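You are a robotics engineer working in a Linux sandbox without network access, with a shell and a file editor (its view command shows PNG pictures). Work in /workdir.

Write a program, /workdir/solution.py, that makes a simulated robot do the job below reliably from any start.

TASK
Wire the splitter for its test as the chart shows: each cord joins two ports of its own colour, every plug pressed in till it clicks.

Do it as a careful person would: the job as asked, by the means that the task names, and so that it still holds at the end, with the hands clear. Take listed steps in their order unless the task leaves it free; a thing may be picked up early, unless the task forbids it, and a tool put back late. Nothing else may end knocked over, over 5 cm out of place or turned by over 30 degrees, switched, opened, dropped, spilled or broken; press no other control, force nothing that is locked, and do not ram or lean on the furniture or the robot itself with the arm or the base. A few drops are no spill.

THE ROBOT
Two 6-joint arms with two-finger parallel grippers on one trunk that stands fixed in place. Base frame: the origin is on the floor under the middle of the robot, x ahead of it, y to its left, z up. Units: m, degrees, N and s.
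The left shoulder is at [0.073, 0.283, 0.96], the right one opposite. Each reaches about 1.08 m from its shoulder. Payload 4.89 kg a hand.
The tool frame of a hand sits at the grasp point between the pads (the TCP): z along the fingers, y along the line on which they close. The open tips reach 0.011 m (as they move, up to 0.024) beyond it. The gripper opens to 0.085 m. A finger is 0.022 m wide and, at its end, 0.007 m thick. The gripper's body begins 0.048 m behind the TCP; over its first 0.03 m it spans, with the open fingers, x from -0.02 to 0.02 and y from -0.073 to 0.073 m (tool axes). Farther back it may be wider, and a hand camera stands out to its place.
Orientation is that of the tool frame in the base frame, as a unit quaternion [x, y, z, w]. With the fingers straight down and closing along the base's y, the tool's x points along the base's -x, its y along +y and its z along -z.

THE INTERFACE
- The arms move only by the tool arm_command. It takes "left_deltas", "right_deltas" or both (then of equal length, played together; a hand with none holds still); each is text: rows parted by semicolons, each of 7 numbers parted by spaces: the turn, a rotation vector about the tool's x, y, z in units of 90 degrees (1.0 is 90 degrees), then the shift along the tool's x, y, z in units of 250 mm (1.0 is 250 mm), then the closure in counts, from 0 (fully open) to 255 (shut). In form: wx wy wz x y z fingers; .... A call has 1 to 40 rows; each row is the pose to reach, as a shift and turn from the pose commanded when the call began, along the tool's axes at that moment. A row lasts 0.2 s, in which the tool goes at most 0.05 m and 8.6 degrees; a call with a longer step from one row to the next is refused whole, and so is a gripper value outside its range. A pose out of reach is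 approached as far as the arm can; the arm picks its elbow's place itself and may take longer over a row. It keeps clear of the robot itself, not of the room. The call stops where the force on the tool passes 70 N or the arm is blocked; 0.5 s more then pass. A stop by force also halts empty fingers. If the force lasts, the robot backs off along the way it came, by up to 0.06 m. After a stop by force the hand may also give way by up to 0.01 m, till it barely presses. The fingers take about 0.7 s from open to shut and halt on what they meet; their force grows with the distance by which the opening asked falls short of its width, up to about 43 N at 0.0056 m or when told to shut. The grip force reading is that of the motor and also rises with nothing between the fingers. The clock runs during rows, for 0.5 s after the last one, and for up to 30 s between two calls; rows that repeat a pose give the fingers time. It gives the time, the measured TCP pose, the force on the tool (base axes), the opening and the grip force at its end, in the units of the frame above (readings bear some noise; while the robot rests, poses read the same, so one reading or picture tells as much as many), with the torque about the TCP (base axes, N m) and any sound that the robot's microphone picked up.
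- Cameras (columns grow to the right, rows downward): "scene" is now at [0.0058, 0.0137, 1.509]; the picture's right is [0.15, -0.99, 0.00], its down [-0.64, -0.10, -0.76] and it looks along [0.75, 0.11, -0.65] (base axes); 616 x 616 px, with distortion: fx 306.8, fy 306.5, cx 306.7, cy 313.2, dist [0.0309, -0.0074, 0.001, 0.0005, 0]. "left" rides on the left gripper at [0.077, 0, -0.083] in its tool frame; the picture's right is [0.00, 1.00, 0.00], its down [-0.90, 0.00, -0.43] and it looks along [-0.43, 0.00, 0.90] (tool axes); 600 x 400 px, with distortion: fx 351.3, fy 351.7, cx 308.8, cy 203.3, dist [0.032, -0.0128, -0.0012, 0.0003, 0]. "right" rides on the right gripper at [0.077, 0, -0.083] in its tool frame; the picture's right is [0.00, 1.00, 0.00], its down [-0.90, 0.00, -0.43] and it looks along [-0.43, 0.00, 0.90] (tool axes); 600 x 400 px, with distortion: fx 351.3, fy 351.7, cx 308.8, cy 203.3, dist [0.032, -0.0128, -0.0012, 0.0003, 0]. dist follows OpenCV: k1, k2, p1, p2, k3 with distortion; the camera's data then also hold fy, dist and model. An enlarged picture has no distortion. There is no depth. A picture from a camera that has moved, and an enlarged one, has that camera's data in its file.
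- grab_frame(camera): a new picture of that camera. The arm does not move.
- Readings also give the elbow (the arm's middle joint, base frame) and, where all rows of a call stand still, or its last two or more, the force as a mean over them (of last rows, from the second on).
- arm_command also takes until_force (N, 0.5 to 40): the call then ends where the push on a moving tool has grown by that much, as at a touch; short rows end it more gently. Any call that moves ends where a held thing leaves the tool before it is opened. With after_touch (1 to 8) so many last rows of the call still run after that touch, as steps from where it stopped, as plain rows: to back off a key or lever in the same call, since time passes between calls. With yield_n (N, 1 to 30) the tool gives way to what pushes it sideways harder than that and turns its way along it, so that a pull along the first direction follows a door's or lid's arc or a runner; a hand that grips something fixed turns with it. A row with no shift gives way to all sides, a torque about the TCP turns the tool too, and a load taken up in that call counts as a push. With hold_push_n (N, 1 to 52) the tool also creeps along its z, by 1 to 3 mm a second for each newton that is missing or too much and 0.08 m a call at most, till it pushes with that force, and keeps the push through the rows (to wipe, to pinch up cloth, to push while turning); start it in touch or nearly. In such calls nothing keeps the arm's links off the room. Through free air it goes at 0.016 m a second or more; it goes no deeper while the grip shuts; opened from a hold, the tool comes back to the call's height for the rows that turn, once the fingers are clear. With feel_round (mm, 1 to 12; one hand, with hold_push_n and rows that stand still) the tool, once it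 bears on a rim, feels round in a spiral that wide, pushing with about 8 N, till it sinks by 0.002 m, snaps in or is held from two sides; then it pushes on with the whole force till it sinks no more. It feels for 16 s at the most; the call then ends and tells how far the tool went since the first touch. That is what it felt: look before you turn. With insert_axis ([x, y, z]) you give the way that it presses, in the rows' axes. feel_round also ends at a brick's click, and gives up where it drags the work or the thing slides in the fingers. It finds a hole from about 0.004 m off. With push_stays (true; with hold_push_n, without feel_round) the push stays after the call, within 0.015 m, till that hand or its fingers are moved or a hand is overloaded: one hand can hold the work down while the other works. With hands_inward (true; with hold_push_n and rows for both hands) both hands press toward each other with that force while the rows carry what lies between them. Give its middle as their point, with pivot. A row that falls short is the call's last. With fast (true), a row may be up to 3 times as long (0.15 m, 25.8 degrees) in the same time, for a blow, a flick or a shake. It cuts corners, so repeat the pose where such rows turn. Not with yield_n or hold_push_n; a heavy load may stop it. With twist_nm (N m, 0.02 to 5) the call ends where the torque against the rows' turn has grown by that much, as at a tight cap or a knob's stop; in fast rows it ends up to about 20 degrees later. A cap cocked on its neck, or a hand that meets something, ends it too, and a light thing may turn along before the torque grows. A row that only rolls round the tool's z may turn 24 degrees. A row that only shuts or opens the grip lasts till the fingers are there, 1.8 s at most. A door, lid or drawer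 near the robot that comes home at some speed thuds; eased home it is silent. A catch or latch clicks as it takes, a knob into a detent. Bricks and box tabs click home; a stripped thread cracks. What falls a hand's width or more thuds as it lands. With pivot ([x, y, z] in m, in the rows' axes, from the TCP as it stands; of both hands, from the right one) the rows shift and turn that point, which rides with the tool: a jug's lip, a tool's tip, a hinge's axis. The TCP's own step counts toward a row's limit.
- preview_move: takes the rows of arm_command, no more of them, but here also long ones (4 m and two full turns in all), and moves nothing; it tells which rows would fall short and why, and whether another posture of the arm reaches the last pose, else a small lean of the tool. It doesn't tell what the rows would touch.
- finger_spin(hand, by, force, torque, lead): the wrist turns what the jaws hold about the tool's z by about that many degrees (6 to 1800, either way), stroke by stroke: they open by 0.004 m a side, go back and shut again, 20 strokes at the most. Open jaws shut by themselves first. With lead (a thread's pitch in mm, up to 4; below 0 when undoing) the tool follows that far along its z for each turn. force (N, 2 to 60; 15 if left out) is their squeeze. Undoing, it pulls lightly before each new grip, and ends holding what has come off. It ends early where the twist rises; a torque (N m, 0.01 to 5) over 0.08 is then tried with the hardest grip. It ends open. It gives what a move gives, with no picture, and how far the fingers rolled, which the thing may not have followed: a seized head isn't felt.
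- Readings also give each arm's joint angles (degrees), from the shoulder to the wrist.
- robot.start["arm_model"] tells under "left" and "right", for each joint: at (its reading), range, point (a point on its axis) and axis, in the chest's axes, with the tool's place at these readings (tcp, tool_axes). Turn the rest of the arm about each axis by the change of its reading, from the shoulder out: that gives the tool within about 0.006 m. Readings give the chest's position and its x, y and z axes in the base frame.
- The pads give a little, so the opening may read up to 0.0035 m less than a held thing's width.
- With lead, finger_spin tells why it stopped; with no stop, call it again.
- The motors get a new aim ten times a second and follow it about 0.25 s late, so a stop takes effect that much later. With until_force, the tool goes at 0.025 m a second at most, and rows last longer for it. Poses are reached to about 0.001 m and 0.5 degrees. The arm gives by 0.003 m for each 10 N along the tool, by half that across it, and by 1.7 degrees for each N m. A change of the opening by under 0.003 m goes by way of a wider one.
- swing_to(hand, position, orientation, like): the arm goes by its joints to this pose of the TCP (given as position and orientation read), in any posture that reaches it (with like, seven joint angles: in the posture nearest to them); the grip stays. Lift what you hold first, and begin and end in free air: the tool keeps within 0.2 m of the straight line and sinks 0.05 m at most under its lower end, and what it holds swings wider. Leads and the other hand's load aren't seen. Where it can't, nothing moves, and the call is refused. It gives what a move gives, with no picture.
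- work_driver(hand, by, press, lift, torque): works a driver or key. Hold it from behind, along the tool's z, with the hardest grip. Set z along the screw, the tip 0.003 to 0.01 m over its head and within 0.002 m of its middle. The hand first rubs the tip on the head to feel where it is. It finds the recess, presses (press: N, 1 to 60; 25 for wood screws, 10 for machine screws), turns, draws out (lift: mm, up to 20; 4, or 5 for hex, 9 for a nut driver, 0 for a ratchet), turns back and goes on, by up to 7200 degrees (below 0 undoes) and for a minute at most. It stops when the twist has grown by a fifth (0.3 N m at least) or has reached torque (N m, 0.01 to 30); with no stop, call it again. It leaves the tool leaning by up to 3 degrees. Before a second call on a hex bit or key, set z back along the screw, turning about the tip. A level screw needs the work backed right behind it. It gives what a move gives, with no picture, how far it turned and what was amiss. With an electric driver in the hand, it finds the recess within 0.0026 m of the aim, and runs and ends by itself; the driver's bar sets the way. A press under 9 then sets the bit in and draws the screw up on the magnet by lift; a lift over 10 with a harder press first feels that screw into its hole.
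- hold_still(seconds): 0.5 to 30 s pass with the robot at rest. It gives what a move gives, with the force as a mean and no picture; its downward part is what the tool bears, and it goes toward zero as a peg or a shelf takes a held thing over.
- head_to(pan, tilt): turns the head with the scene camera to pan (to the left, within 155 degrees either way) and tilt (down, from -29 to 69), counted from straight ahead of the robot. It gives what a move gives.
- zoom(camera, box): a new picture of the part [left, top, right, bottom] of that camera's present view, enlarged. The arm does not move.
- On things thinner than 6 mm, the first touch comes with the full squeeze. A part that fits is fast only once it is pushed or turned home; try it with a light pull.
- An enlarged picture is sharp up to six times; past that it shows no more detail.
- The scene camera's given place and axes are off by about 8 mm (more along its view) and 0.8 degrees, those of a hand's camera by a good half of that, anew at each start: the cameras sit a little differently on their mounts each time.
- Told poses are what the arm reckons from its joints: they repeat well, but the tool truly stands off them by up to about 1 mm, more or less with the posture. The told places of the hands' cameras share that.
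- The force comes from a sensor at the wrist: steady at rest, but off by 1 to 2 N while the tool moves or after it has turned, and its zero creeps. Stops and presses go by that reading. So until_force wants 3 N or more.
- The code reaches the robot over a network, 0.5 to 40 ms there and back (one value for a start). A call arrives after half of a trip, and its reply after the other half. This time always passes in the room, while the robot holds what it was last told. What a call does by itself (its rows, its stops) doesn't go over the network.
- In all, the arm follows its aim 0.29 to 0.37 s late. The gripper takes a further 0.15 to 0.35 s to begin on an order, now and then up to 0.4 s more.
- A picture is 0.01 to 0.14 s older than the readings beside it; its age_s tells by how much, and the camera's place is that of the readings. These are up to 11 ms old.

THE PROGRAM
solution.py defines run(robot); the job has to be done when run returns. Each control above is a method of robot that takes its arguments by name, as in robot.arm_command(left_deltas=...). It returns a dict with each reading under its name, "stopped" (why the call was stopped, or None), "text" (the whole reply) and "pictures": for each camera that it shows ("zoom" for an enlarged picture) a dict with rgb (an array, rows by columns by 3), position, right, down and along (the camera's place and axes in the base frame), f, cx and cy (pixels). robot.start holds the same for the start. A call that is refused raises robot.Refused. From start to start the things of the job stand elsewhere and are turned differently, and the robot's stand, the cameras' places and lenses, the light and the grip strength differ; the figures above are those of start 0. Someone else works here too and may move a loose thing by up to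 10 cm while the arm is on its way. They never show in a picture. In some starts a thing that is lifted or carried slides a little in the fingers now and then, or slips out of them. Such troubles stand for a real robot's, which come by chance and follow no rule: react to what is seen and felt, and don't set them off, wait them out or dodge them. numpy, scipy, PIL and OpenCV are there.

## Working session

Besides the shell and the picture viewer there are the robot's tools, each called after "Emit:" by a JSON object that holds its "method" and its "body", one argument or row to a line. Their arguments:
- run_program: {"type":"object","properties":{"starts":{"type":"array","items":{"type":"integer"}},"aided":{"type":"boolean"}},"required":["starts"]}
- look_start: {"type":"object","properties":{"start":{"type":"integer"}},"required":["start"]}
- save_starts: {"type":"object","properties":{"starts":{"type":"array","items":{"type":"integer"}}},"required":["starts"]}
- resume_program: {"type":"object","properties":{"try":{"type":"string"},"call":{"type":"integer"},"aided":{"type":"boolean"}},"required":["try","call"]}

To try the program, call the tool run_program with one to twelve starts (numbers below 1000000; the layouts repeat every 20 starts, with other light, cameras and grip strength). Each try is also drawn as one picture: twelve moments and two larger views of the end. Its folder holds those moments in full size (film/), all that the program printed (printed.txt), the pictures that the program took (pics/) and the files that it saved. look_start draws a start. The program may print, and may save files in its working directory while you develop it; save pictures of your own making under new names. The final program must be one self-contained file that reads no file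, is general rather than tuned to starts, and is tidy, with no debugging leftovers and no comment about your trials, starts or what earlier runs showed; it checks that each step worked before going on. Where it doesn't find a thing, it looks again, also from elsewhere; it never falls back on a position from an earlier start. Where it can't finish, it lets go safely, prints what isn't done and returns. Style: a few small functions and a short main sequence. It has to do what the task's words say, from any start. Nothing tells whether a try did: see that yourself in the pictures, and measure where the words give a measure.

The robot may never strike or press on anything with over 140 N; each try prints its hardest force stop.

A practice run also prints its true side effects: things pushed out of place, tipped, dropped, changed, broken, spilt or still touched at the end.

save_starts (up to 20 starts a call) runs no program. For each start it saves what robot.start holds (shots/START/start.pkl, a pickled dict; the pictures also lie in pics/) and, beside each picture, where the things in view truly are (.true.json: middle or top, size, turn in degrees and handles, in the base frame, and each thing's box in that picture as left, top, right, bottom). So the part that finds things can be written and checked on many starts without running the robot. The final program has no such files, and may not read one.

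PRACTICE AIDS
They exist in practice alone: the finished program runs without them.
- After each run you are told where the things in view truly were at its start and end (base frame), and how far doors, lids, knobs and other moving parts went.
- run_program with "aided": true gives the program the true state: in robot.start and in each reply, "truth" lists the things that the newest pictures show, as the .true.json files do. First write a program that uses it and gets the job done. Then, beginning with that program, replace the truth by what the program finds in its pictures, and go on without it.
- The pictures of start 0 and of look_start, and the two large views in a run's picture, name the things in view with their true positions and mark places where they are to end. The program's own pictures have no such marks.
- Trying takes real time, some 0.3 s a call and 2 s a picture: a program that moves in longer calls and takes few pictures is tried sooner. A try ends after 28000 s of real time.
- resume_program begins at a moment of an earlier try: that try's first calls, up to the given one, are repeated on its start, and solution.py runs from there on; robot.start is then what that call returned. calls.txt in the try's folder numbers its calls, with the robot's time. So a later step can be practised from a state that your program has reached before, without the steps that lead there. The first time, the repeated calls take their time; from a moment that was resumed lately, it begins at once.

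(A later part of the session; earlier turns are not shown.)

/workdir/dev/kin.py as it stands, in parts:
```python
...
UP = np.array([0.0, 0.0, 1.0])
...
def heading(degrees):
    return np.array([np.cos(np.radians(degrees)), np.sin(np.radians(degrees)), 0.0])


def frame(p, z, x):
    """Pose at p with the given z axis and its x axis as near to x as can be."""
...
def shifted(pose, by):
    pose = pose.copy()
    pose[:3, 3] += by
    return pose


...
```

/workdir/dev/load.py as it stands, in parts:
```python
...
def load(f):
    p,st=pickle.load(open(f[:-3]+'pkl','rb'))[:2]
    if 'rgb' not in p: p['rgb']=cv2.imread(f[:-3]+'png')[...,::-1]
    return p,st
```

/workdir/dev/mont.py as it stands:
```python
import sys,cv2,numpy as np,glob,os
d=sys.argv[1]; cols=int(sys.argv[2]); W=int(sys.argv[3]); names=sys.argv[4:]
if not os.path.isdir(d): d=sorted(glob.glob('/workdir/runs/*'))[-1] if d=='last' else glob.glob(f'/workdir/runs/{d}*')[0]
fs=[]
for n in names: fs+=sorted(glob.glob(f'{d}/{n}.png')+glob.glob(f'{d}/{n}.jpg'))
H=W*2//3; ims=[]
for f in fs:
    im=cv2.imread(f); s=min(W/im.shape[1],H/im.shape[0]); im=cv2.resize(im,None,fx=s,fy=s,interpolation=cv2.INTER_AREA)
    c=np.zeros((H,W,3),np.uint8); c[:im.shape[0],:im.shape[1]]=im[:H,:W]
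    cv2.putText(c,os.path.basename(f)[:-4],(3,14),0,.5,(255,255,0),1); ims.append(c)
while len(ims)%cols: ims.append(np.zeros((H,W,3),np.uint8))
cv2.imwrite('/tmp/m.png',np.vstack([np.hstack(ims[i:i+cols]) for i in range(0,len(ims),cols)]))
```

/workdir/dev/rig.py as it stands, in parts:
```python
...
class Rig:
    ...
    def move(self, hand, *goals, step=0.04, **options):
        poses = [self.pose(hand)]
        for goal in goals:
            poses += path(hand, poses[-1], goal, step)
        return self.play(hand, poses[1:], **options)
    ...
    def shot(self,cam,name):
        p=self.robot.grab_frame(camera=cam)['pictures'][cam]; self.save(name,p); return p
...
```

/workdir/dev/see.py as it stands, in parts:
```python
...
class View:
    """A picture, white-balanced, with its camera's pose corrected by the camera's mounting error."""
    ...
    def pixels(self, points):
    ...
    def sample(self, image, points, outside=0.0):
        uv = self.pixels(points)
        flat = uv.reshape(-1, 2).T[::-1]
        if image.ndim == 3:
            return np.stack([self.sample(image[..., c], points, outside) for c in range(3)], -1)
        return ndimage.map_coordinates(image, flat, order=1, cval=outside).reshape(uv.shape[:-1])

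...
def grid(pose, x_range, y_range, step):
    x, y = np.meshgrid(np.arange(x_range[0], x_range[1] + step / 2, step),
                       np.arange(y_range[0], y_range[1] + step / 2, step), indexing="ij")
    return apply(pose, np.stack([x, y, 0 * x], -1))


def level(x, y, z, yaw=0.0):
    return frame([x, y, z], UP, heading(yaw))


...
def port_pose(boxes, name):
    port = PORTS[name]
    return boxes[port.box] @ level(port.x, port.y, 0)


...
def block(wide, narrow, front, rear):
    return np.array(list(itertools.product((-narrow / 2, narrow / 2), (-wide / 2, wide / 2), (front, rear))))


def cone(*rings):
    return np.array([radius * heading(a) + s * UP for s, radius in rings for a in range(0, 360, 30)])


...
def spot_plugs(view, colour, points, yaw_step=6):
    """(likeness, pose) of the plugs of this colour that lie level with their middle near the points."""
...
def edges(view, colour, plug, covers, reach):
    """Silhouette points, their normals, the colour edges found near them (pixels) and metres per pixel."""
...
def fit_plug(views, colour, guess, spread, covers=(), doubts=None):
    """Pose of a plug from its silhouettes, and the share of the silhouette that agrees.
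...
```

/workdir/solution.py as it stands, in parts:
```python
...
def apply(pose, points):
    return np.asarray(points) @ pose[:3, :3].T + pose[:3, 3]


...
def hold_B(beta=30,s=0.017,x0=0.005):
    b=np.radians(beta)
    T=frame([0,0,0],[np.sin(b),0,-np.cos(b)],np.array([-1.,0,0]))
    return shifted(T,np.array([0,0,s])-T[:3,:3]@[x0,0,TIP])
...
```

View /tmp/m.png

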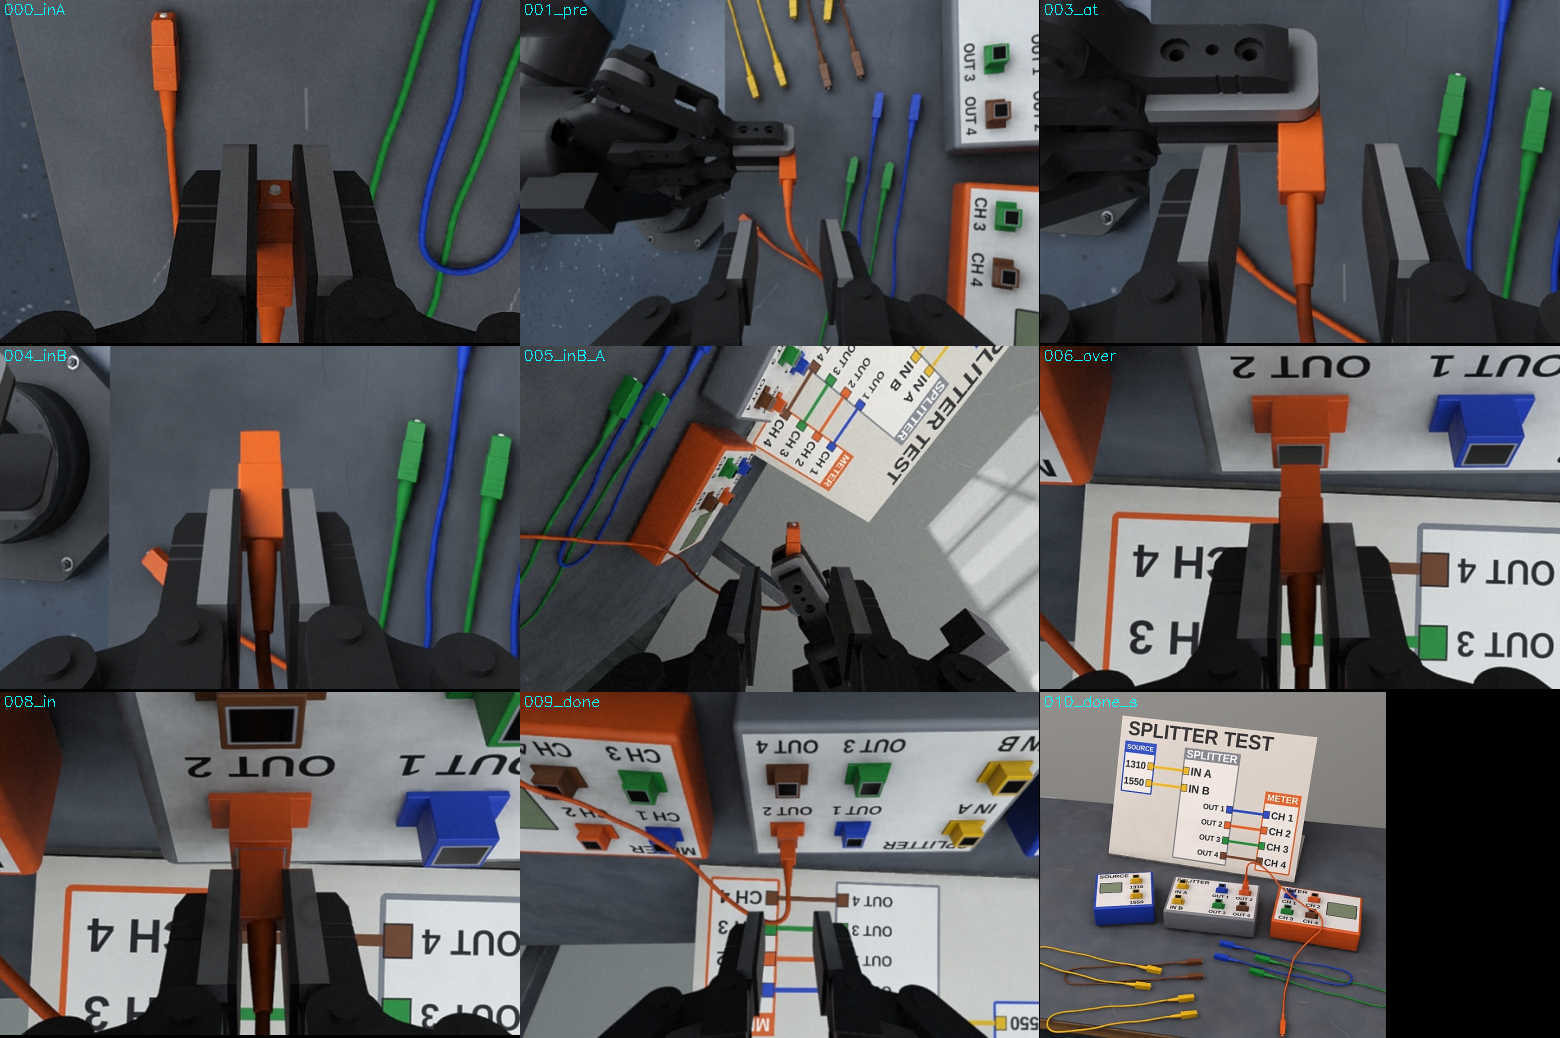

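```bash
cd /workdir; cat > dev/t_fit.py <<'EOF'
for m in 'kin rig see load'.split(): exec(open(f'dev/{m}.py').read())
mounts,boxes=pickle.load(open('dev/cal0.pkl','rb'))
def pose_of(st,hand):
    T=np.eye(4); T[:3,:3]=Rotation.from_quat(st[hand+'_orientation']).as_matrix(); T[:3,3]=st[hand+'_position']; return T
def draw(view,plug,col=(255,255,255),im=None):
    if im is None: im=np.clip(view.rgb*90,0,255).astype(np.uint8)[...,::-1].copy()
    for part in PLUG_PARTS:
        uv=view.pixels(apply(plug,part)); h=cv2.convexHull((uv*16).astype(np.int32))
        cv2.polylines(im,[h],True,col,1,cv2.LINE_AA,4)
    return im
if __name__=='__main__':
    d='runs/005_start0/'; grey=np.array([80,83,88.])
    def V(n,h):
        p,st=load(glob.glob(d+f'*_{n}.png')[0]); return View(p,mounts[h],grey),st
    ims=[]
    vB,st=V('inB','right'); vA,_=V('inB_A','left'); B=pose_of(st,'right')
    guess=B@np.linalg.inv(hold_B())
    sp=np.array([.003,.001,.003,3,10,3])
    for views in ([vB],[vB,vA]):
        t=time.time(); P,q=fit_plug(views,'orange',guess,sp); D=np.linalg.inv(guess)@P
        print(q,D[:3,3]*1e3,Rotation.from_matrix(D[:3,:3]).as_rotvec(degrees=True),time.time()-t)
    ims+=[draw(vB,P),draw(vA,P)]
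    held=np.linalg.inv(B)@P
    v,st=V('over','right'); g=pose_of(st,'right')@held; ims.append(draw(v,g)); print('nose',g[:3,3],g[:3,2],port_pose(boxes,'OUT 2')[:3,3])
    v1,st=V('pre','right'); v2,_=V('at','right')
    for views in ([v1],[v2],[v1,v2]):
        P,q=fit_plug(views,'orange',guess,np.array([.002,.002,.002,5,5,5])); D=np.linalg.inv(guess)@P
        print(q,D[:3,3]*1e3,Rotation.from_matrix(D[:3,:3]).as_rotvec(degrees=True))
    ims+=[draw(v1,P),draw(v2,P)]
    ims=[cv2.resize(i,(600,400)) for i in ims]; ims.append(ims[0]*0)
    cv2.imwrite('/tmp/m.png',np.vstack([np.hstack(ims[:3]),np.hstack(ims[3:])]))
EOF
python3 dev/t_fit.py; cat runs/003_start0/solution.py | tail -40
```

```text
0.9294117647058824 [ 0.5096 -0.3909 -0.2327] [-0.8143 -1.3585  0.5497] 0.0323033332824707
0.7290322580645161 [-1.2041 -0.5695  0.5844] [-1.1269  2.987  -1.0618] 0.05361151695251465
nose [0.9159 0.0746 0.8067] [0.0539 0.0211 0.9983] [0.9172 0.075  0.8019]
0.5857142857142857 [-0.7597 -0.4919 -0.1835] [-0.7819 -0.0623 -0.9819]
0.7294117647058823 [-1.0797 -0.4346  0.0101] [-0.1865 -0.3433 -0.0452]
0.6153846153846154 [-1.5009 -0.4485  0.218 ] [-0.009  -0.7205  1.3084]
        s.last=s.r.arm_command(**{h+'_deltas':t},**kw)
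        return s.last
    def save(s,name,pic):
        pickle.dump((pic,{k:v for k,v in s.last.items() if k!='pictures'}),open(name+'.pkl','wb'))
        cv2.imwrite(name+'.png',pic['rgb'][...,::-1])
    def shot(s,cam,name):
        p=s.r.grab_frame(camera=cam)['pictures'][cam]; s.save(name,p); return p
    def zoom(s,cam,box,name):
        p=s.r.zoom(camera=cam,box=box)['pictures']['zoom']; s.save(name,p); return p
CAM_P=np.array([0.077,0,-0.083])
def look_pose(target,dist,yaw,pitch):
    """tool pose whose camera looks at target; pitch: camera's lean from vertical"""
    R=rz(yaw)@ry(25.5-pitch)@DOWN
    along=R@np.array([-0.4305,0,0.9026])
    return np.array(target)-dist*along-R@CAM_P, R
import time
def run(robot):
    g=Rig(robot)
    r=g.move('right',[0.5,-0.4,1.05])
    T=[0.90,0.10,0.80]
    k=0
    for dist,yaw,pitch in [(0.30,0,15),(0.2,0,5),(0.2,-45,35),(0.2,35,35),(0.2,0,60)]:
        p,R=look_pose(T,dist,yaw,pitch)
        r=g.move('left',p,R); print(r['left_position'],p,r['left_joint angles'],r['stopped'])
        g.shot('left',f'v{k}')
        g.zoom('left',[200,133,400,267],f'z{k}')
        k+=1
    r=g.move('left',[0.7,0.2,0.95],DOWN)
    T=[0.666,0.155,0.745]
    for dist,yaw,pitch in [(0.16,0,0),(0.17,-75,0),(0.17,-75,55),(0.17,15,65)]:
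        p,R=look_pose(T,dist,yaw,pitch)
        r=g.move('left',p,R); print(r['left_position'],p,r['left_joint angles'],r['stopped'])
        g.shot('left',f'v{k}')
        g.zoom('left',[225,150,375,250],f'z{k}')
        k+=1
    r=g.move('left',[0.7,0.2,0.95],DOWN,grip=255,hold=5); print(r['text'])
    g.shot('left','closed')
    for c in (225,200,180,150):
        r=g.move('left',grip=c,hold=3); print(c,r['left_opening'])
        g.shot('left',f'c{c}')
```

View /tmp/m.png

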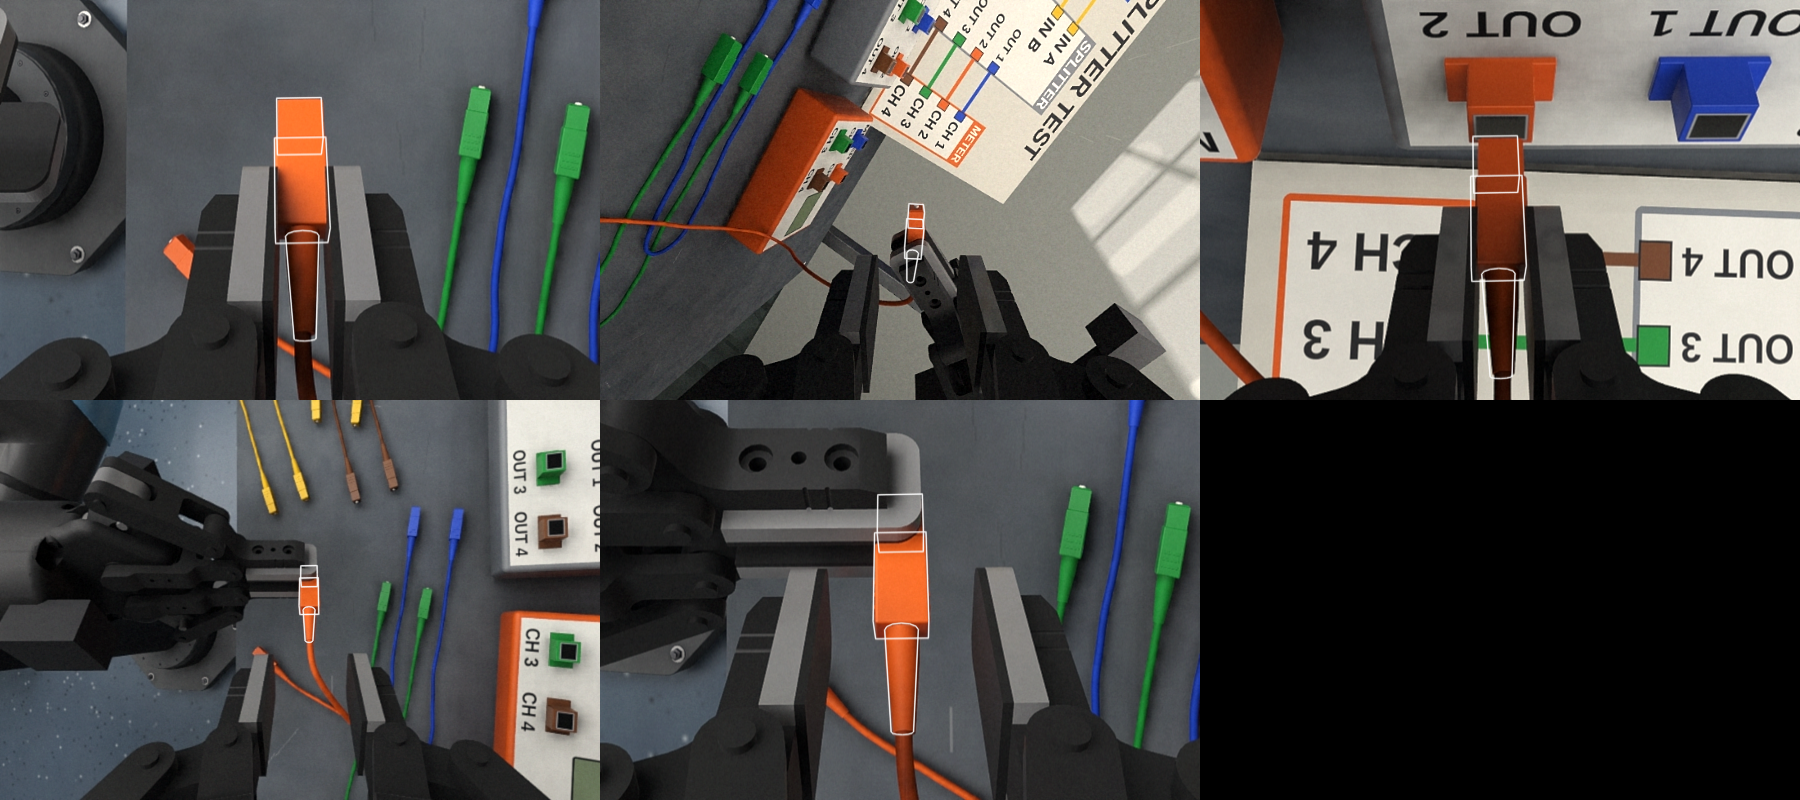

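```bash
cd /workdir; cat > dev/t_dim.py <<'EOF'
exec(open('dev/t_fit.py').read().split("if __name__")[0])
grey=np.array([80,83,88.])
def V(d,n,h):
    p,st=load(glob.glob(d+f'*{n}.png')[0]); return View(p,mounts[h],grey),st
d='runs/005_start0/'
vB,st=V(d,'_inB','right'); vA,_=V(d,'_inB_A','left'); guess=pose_of(st,'right')@np.linalg.inv(hold_B())
vo,st=V(d,'_over','right'); g2=pose_of(st,'right')@np.linalg.inv(hold_B())
Z=[V('runs/003_start0/',f'z{k}','left')[0] for k in range(5,9)]
P=grid(level(0.666,0.155,0.745),(-.015,.015),(-.03,.03),0.001).reshape(-1,3)
s=spot_plugs(Z[0],'yellow',P); print([(a,T[:3,3]) for a,T in s])
T0=s[0][1]
cases=[([vB,vA],'orange',guess),([V(d,'_pre','right')[0],V(d,'_at','right')[0]],'orange',guess),(Z,'yellow',T0)]
def parts(q): return [block(q[0],q[1],0,q[2]),block(q[3],q[4],q[2],q[5]),cone((q[5],q[6]),(q[8],q[7]))]
q=np.array([9,7.4,9,10,8.4,27,3.1,1.9,45])/1e3
from scipy.optimize import minimize
def cost(q,show=False):
    global PLUG_PARTS
    PLUG_PARTS=parts(q); c=0; ims=[]
    for views,col,g in cases:
        P,sh=fit_plug(views,col,g,np.array([.002,.002,.002,5,5,5]),doubts=[1e-4]*len(views))
        for v in views:
            pts,nm,f,sc,n=edges(v,col,P,[],0.001)
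            m=((v.pixels(apply(P,pts))-f)*nm).sum(1)*sc*1e3
            c+=np.log1p((m/0.25)**2).mean()
            if show: print(col,round(sh,2),len(m),n,np.median(m).round(2),np.median(abs(m)).round(2)); ims.append(cv2.resize(draw(v,P),(600,400)))
    if show: cv2.imwrite('/tmp/m.png',np.vstack([np.hstack([ims[0],ims[3],ims[4]]),np.hstack(ims[5:8])]))
    return c
print(cost(q,True))
for it in range(3):
  for k in range(9):
    c=[]
    ds=np.array([-.6,-.3,0,.3,.6])*(2 if k in(2,5,8) else 1)/(it+1)
    for dd in ds:
        r=q.copy(); r[k]+=dd/1e3; c.append(cost(r))
    q[k]+=ds[np.argmin(c)]/1e3
  print(q*1e3,min(c))
cost(q,True)
EOF
python3 dev/t_dim.py
```

```text
[(np.float32(1.0), array([0.6723, 0.1337, 0.745 ]))]
orange 0.74 92 93 0.02 0.13
orange 0.74 35 66 -0.03 0.13
orange 0.6 52 71 -0.39 0.39
orange 0.6 67 85 -0.17 0.19
yellow 0.91 78 78 -0.17 0.18
yellow 0.91 72 78 -0.25 0.26
yellow 0.91 76 76 -0.12 0.15
yellow 0.91 93 93 -0.03 0.13
5.593220059548801
[ 9.3  7.4  9.  10.3  8.4 27.   3.7  1.9 45.6] 4.097313181109046
[ 9.3   7.55  9.6  10.15  8.4  26.7   3.55  2.05 45.6 ] 3.8899351748317104
[ 9.3   7.45  9.6  10.15  8.4  26.7   3.55  2.05 45.6 ] 3.889665200608599
orange 0.64 89 90 0.1 0.13
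orange 0.64 36 62 0.01 0.14
orange 0.73 50 69 -0.31 0.31
orange 0.73 68 87 -0.01 0.11
yellow 0.98 96 96 -0.09 0.14
yellow 0.98 90 96 -0.0 0.04
yellow 0.98 78 78 -0.07 0.21
yellow 0.98 92 92 0.02 0.09
```

View /tmp/m.png

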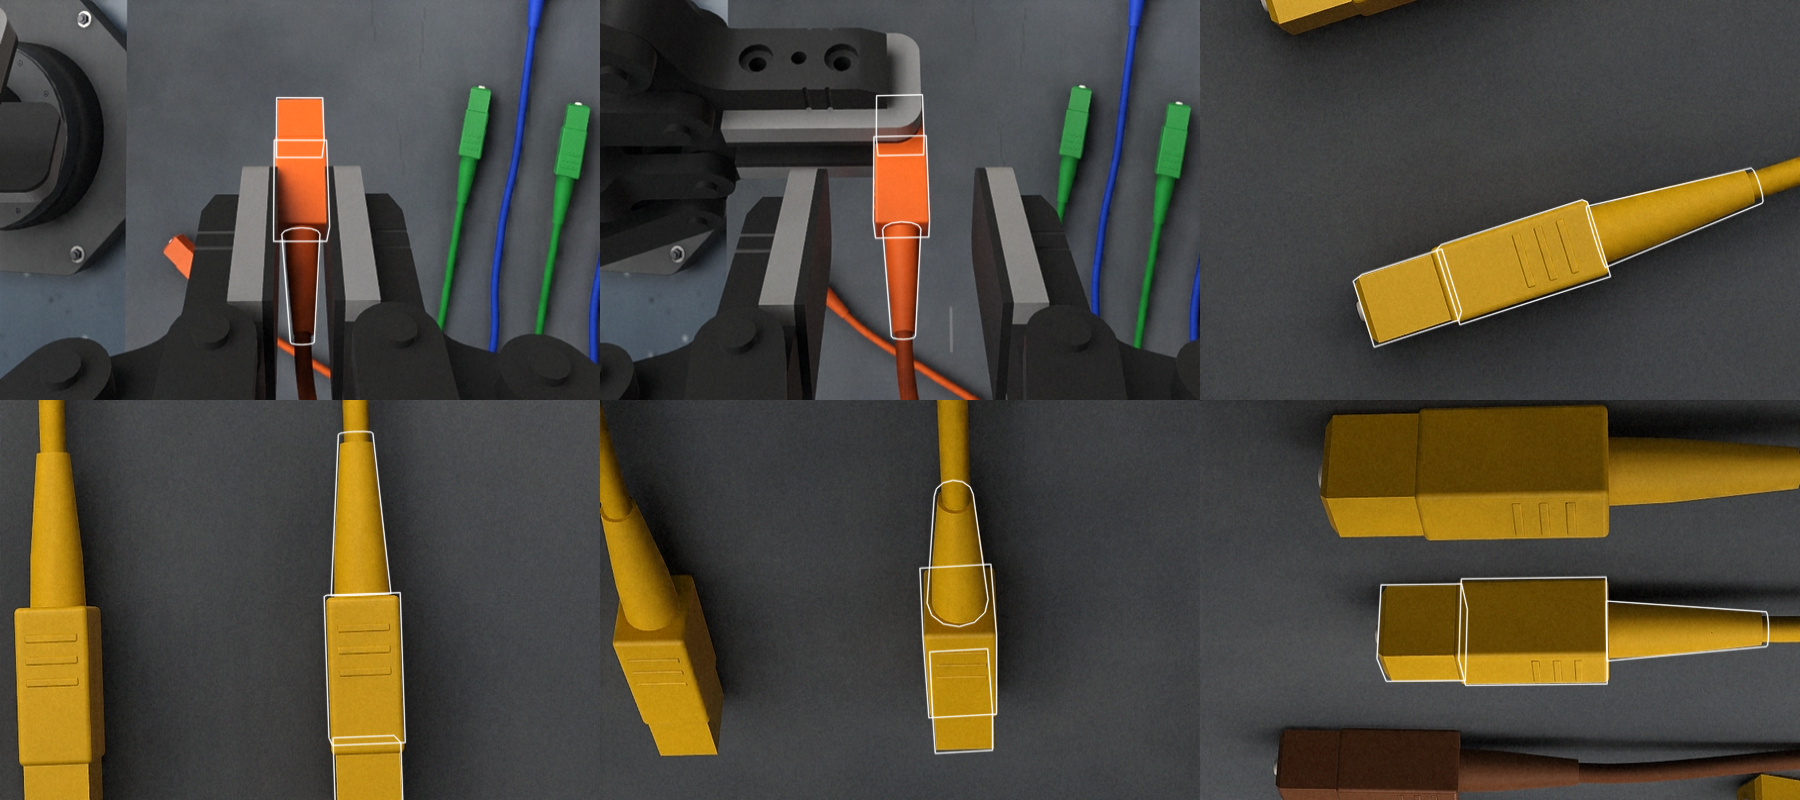

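```bash
cd /workdir; cut -c1-220 runs/005_start0/printed.txt | head -40; cat > dev/e8.py <<'EOF'
def run(robot):
    g=Rig(robot)
    g.move('right',frame([0.55,-0.38,1.0],-UP,heading(180)))
    g.grip['left']=255
    T=frame([0.83,0.32,0.775+0.02],heading(10)*0.7-UP,heading(190))
    g.move('left',shifted(T,[-0.06,0,0.1]),shifted(T,[-0.04,0,0]))
    g.shot('left','a')
    g.move('left',shifted(T,[0.02,0,0]),until_force=25,step=0.005)
    g.move('left',shifted(T,[-0.04,0,0]))
    g.shot('left','b')
EOF
cat dev/kin.py dev/rig.py dev/e8.py > solution.py
```

```text
2.1 right None [0.5496, -0.38, 1.0002] F [0.2, 0.3, 0.5] 0.0853 0.0 []
6.2 left None [0.6837, -0.0106, 0.777] F [-4.6, 0.9, 0.8] 0.0216 0.0 []
7.8 left stopped in row 1 (left hand): the force on the tool changed by as much as was asked; the commanded pose now lies on the row's line, as far along as the tool got [0.6845, -0.0107, 0.764] F [-0.2, 0.1, 1.1] 0.0216
8.6 left None [0.6842, -0.0106, 0.7655] F [0.2, -0.1, 0.2] 0.0216 0.0 []
10.1 left None [0.6843, -0.0106, 0.7655] F [0.2, -0.2, 0.4] 0.0084 42.6 []
11.4 left None [0.6838, -0.0107, 0.8644] F [0.1, 0.0, -0.6] 0.0084 42.8 []
[-3.9000e-01  6.0000e+01  2.8000e+02  2.7000e+02  2.2770e+01  3.6420e+01
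  4.0000e-02  7.0000e-02  8.2000e-01  2.9000e-01  1.7897e+02  2.1840e+02] zA [ 0.96 -0.   -0.29] xA [-0.15  0.85 -0.5 ] zB [-0.25  0.48 -0.84] xB [0.14 0.88 0.46]
15.6 left None [0.6999, 0.0405, 0.8964] F [1.7, -3.5, 5.6] 0.0084 43.0 []
19.6 right None [0.7434, -0.019, 0.967] F [-0.6, 3.4, 1.8] 0.028 0.1 []
21.4 right None [0.7277, 0.0098, 0.9165] F [-1.1, 3.3, 2.0] 0.028 0.0 []
22.9 right None [0.7277, 0.0098, 0.9164] F [-0.7, 3.5, 2.1] 0.0099 42.8 []
24.2 left None [0.6998, 0.0405, 0.8965] F [2.2, -2.6, 5.6] 0.028 0.2 []
25.3 left None [0.6435, 0.04, 0.9127] F [2.6, -2.5, 5.4] 0.0284 0.1 []
29.5 left None [0.5505, 0.3802, 1.0013] F [4.7, -1.8, -1.2] 0.028 0.0 []
33.8 right None [0.9088, 0.0749, 0.8917] F [0.2, -1.5, -0.3] 0.0099 42.8 []
35.3 right None [0.9095, 0.0752, 0.8464] F [0.7, -1.0, -0.2] 0.0099 42.3 []
39.4 right stopped in row 3 (right hand): it sank and bears again, or is held from two sides; the commanded pose is now the measured one [0.9092, 0.075, 0.8309] F [1.0, -0.7, 3.0] 0.0099 42.9 ['the right tool went since 
t: 39.4
left_position: [0.5504, 0.3799, 1.0014]
left_orientation: [0.003, 1.0, 0.001, 0.001]
left_force: [3.9, -1.4, -0.3]
left_mean force: [4.43, -1.34, -0.68]
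left_torque: [0.31, 0.72, -0.12]
left_opening: 0.028
left_grasp_force: 0.1
left_joint angles: [-11.1, 1.0, 0.0, 110.2, 111.3, 90.1, -11.4]
left_elbow: [0.069, 0.415, 1.3851]
right_position: [0.9092, 0.075, 0.8309]
right_orientation: [-0.001, 0.963, 0.002, 0.268]
right_force: [1.0, -0.7, 3.0]
right_mean force: [-0.11, -1.03, 7.71]
right_torque: [0.07, 0.12, 0.09]
right_opening: 0.0099
right_grasp_force: 42.9
right_joint angles: [25.5, 71.1, 0.0, 34.9, 134.6, 102.7, 22.3]
right_elbow: [0.4198, -0.24, 1.0979]
right joints allow a turn about the tool's z of: [150.0, -190.0]
the right tool went since the first touch: [-0.0005, -0.0001, -0.0076]
chest position: [-0.0002, 0.0001, 0.96]
```

Emit:
{"method": "run_program", "body": {
  "starts": [0]
}}

```text
start 0: the program ran to its end; ended at 8 s after 6 calls; force stops 0; side effects: none; picture: runs/010_start0/film.png
truly, at the start (base frame, m): yellow test cord middle [0.611, 0.271, 0.742]; yellow test plug middle [0.632, 0.144, 0.745], turned 164.0 degrees; yellow test plug middle [0.666, 0.155, 0.745], turned 172.0 degrees; yellow test cord middle [0.72, 0.355, 0.743]; yellow test plug middle [0.684, 0.235, 0.745], turned -89.0 degrees; yellow test plug middle [0.726, 0.224, 0.745], turned -97.0 degrees; blue test cord middle [0.775, -0.036, 0.742]; blue test plug middle [0.776, 0.093, 0.745], turned 127.0 degrees; blue test plug middle [0.811, 0.087, 0.745], turned 143.0 degrees; orange test cord middle [0.658, -0.159, 0.742]; orange test plug middle [0.647, -0.031, 0.745], turned 88.0 degrees; orange test plug middle [0.683, -0.033, 0.745], turned 80.0 degrees; green test cord middle [0.742, -0.103, 0.742]; green test plug middle [0.748, 0.025, 0.745], turned 78.0 degrees; green test plug middle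 [0.783, 0.018, 0.745], turned 79.0 degrees; brown test cord middle [0.708, 0.276, 0.742]
truly, at the end (base frame, m): yellow test cord middle [0.611, 0.271, 0.742]; yellow test plug middle [0.632, 0.144, 0.745], turned 164.0 degrees; yellow test plug middle [0.666, 0.155, 0.745], turned 172.0 degrees; yellow test cord middle [0.72, 0.355, 0.743]; yellow test plug middle [0.684, 0.235, 0.745], turned -89.0 degrees; yellow test plug middle [0.726, 0.224, 0.745], turned -97.0 degrees; blue test cord middle [0.775, -0.036, 0.742]; blue test plug middle [0.776, 0.093, 0.745], turned 127.0 degrees; blue test plug middle [0.811, 0.087, 0.745], turned 143.0 degrees; orange test cord middle [0.658, -0.159, 0.742]; orange test plug middle [0.647, -0.031, 0.745], turned 88.0 degrees; orange test plug middle [0.683, -0.033, 0.745], turned 80.0 degrees; green test cord middle [0.742, -0.103, 0.742]; green test plug middle [0.748, 0.025, 0.745], turned 78.0 degrees; green test plug middle [0.783, 0.018, 0.745], turned 79.0 degrees; brown test cord middle [0.708, 0.276, 0.742]
2.1 right None [0.5501, -0.3805, 1.0007] F [-0.1, -0.1, 0.3] 0.0853 0.0 []
4.6 left None [0.7902, 0.3201, 0.7956] F [0.9, -1.5, 2.9] 0.0 34.7 []
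6.6 left stopped in row 7 (left hand): the force on the tool changed by as much as was asked; the commanded pose now lies on the row's line, as far along as the tool got [0.8108, 0.3199, 0.795] F [0.3, -0.2, -0.2] 0.0 34.2 ["stopped in row 7 (left hand): the force on the tool changed by as much as was asked; the commanded pose now lies on the row's line, as far along as the tool got"]
7.5 left None [0.7895, 0.3199, 0.7951] F [0.2, 0.5, -0.9] 0.0 34.5 []
```

```bash
cd /workdir; python3 dev/mont.py last 2 600 '*_a' '*_b'; python3 -c "
import cv2,numpy as np
a=cv2.imread('runs/010_start0/000_a.png').astype(int);b=cv2.imread('runs/010_start0/001_b.png').astype(int);print(np.abs(a-b).mean())"
```

```text
8.1749
```

View /tmp/m.png

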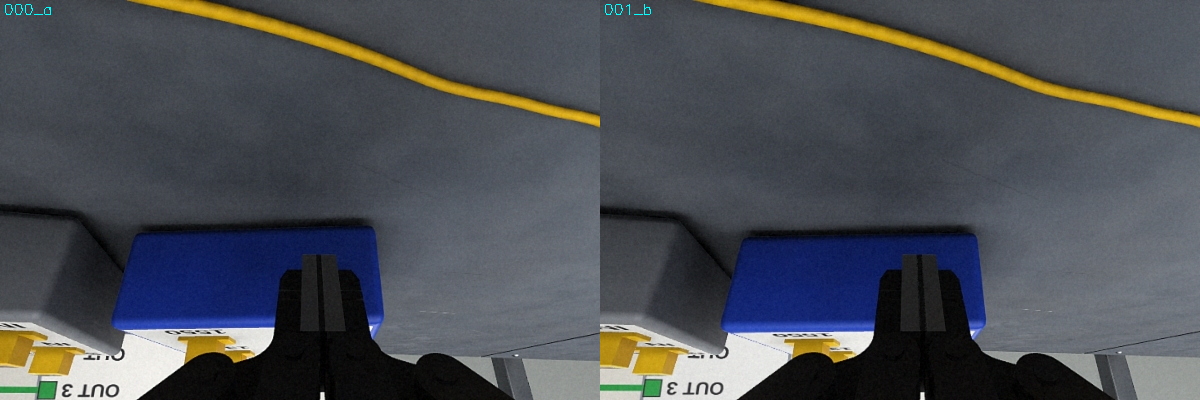

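```bash
cd /workdir; cat > /tmp/t.py <<'EOF'
for m in 'kin see load'.split(): exec(open(f'dev/{m}.py').read())
mounts,boxes=pickle.load(open('dev/cal0.pkl','rb'))
ims=[]
for n in ('000_a','001_b'):
    p,st=load(f'runs/010_start0/{n}.png'); v=View(p,mounts['left']); print(st['left_orientation'],st['left_position'])
    ims.append(v.sample(v.rgb,grid(level(0,0,.74),(.72,.92),(.15,.45),.0004)).mean(2))
cv2.imwrite('/tmp/m.png',np.clip(np.dstack([ims[0],ims[1],ims[1]])*220,0,255).astype(np.uint8))
EOF
python3 /tmp/t.py
```

```text
[-0.084, 0.951, 0.027, 0.298] [0.7902, 0.3201, 0.7956]
[-0.08, 0.949, 0.026, 0.303] [0.7895, 0.3199, 0.7951]
```

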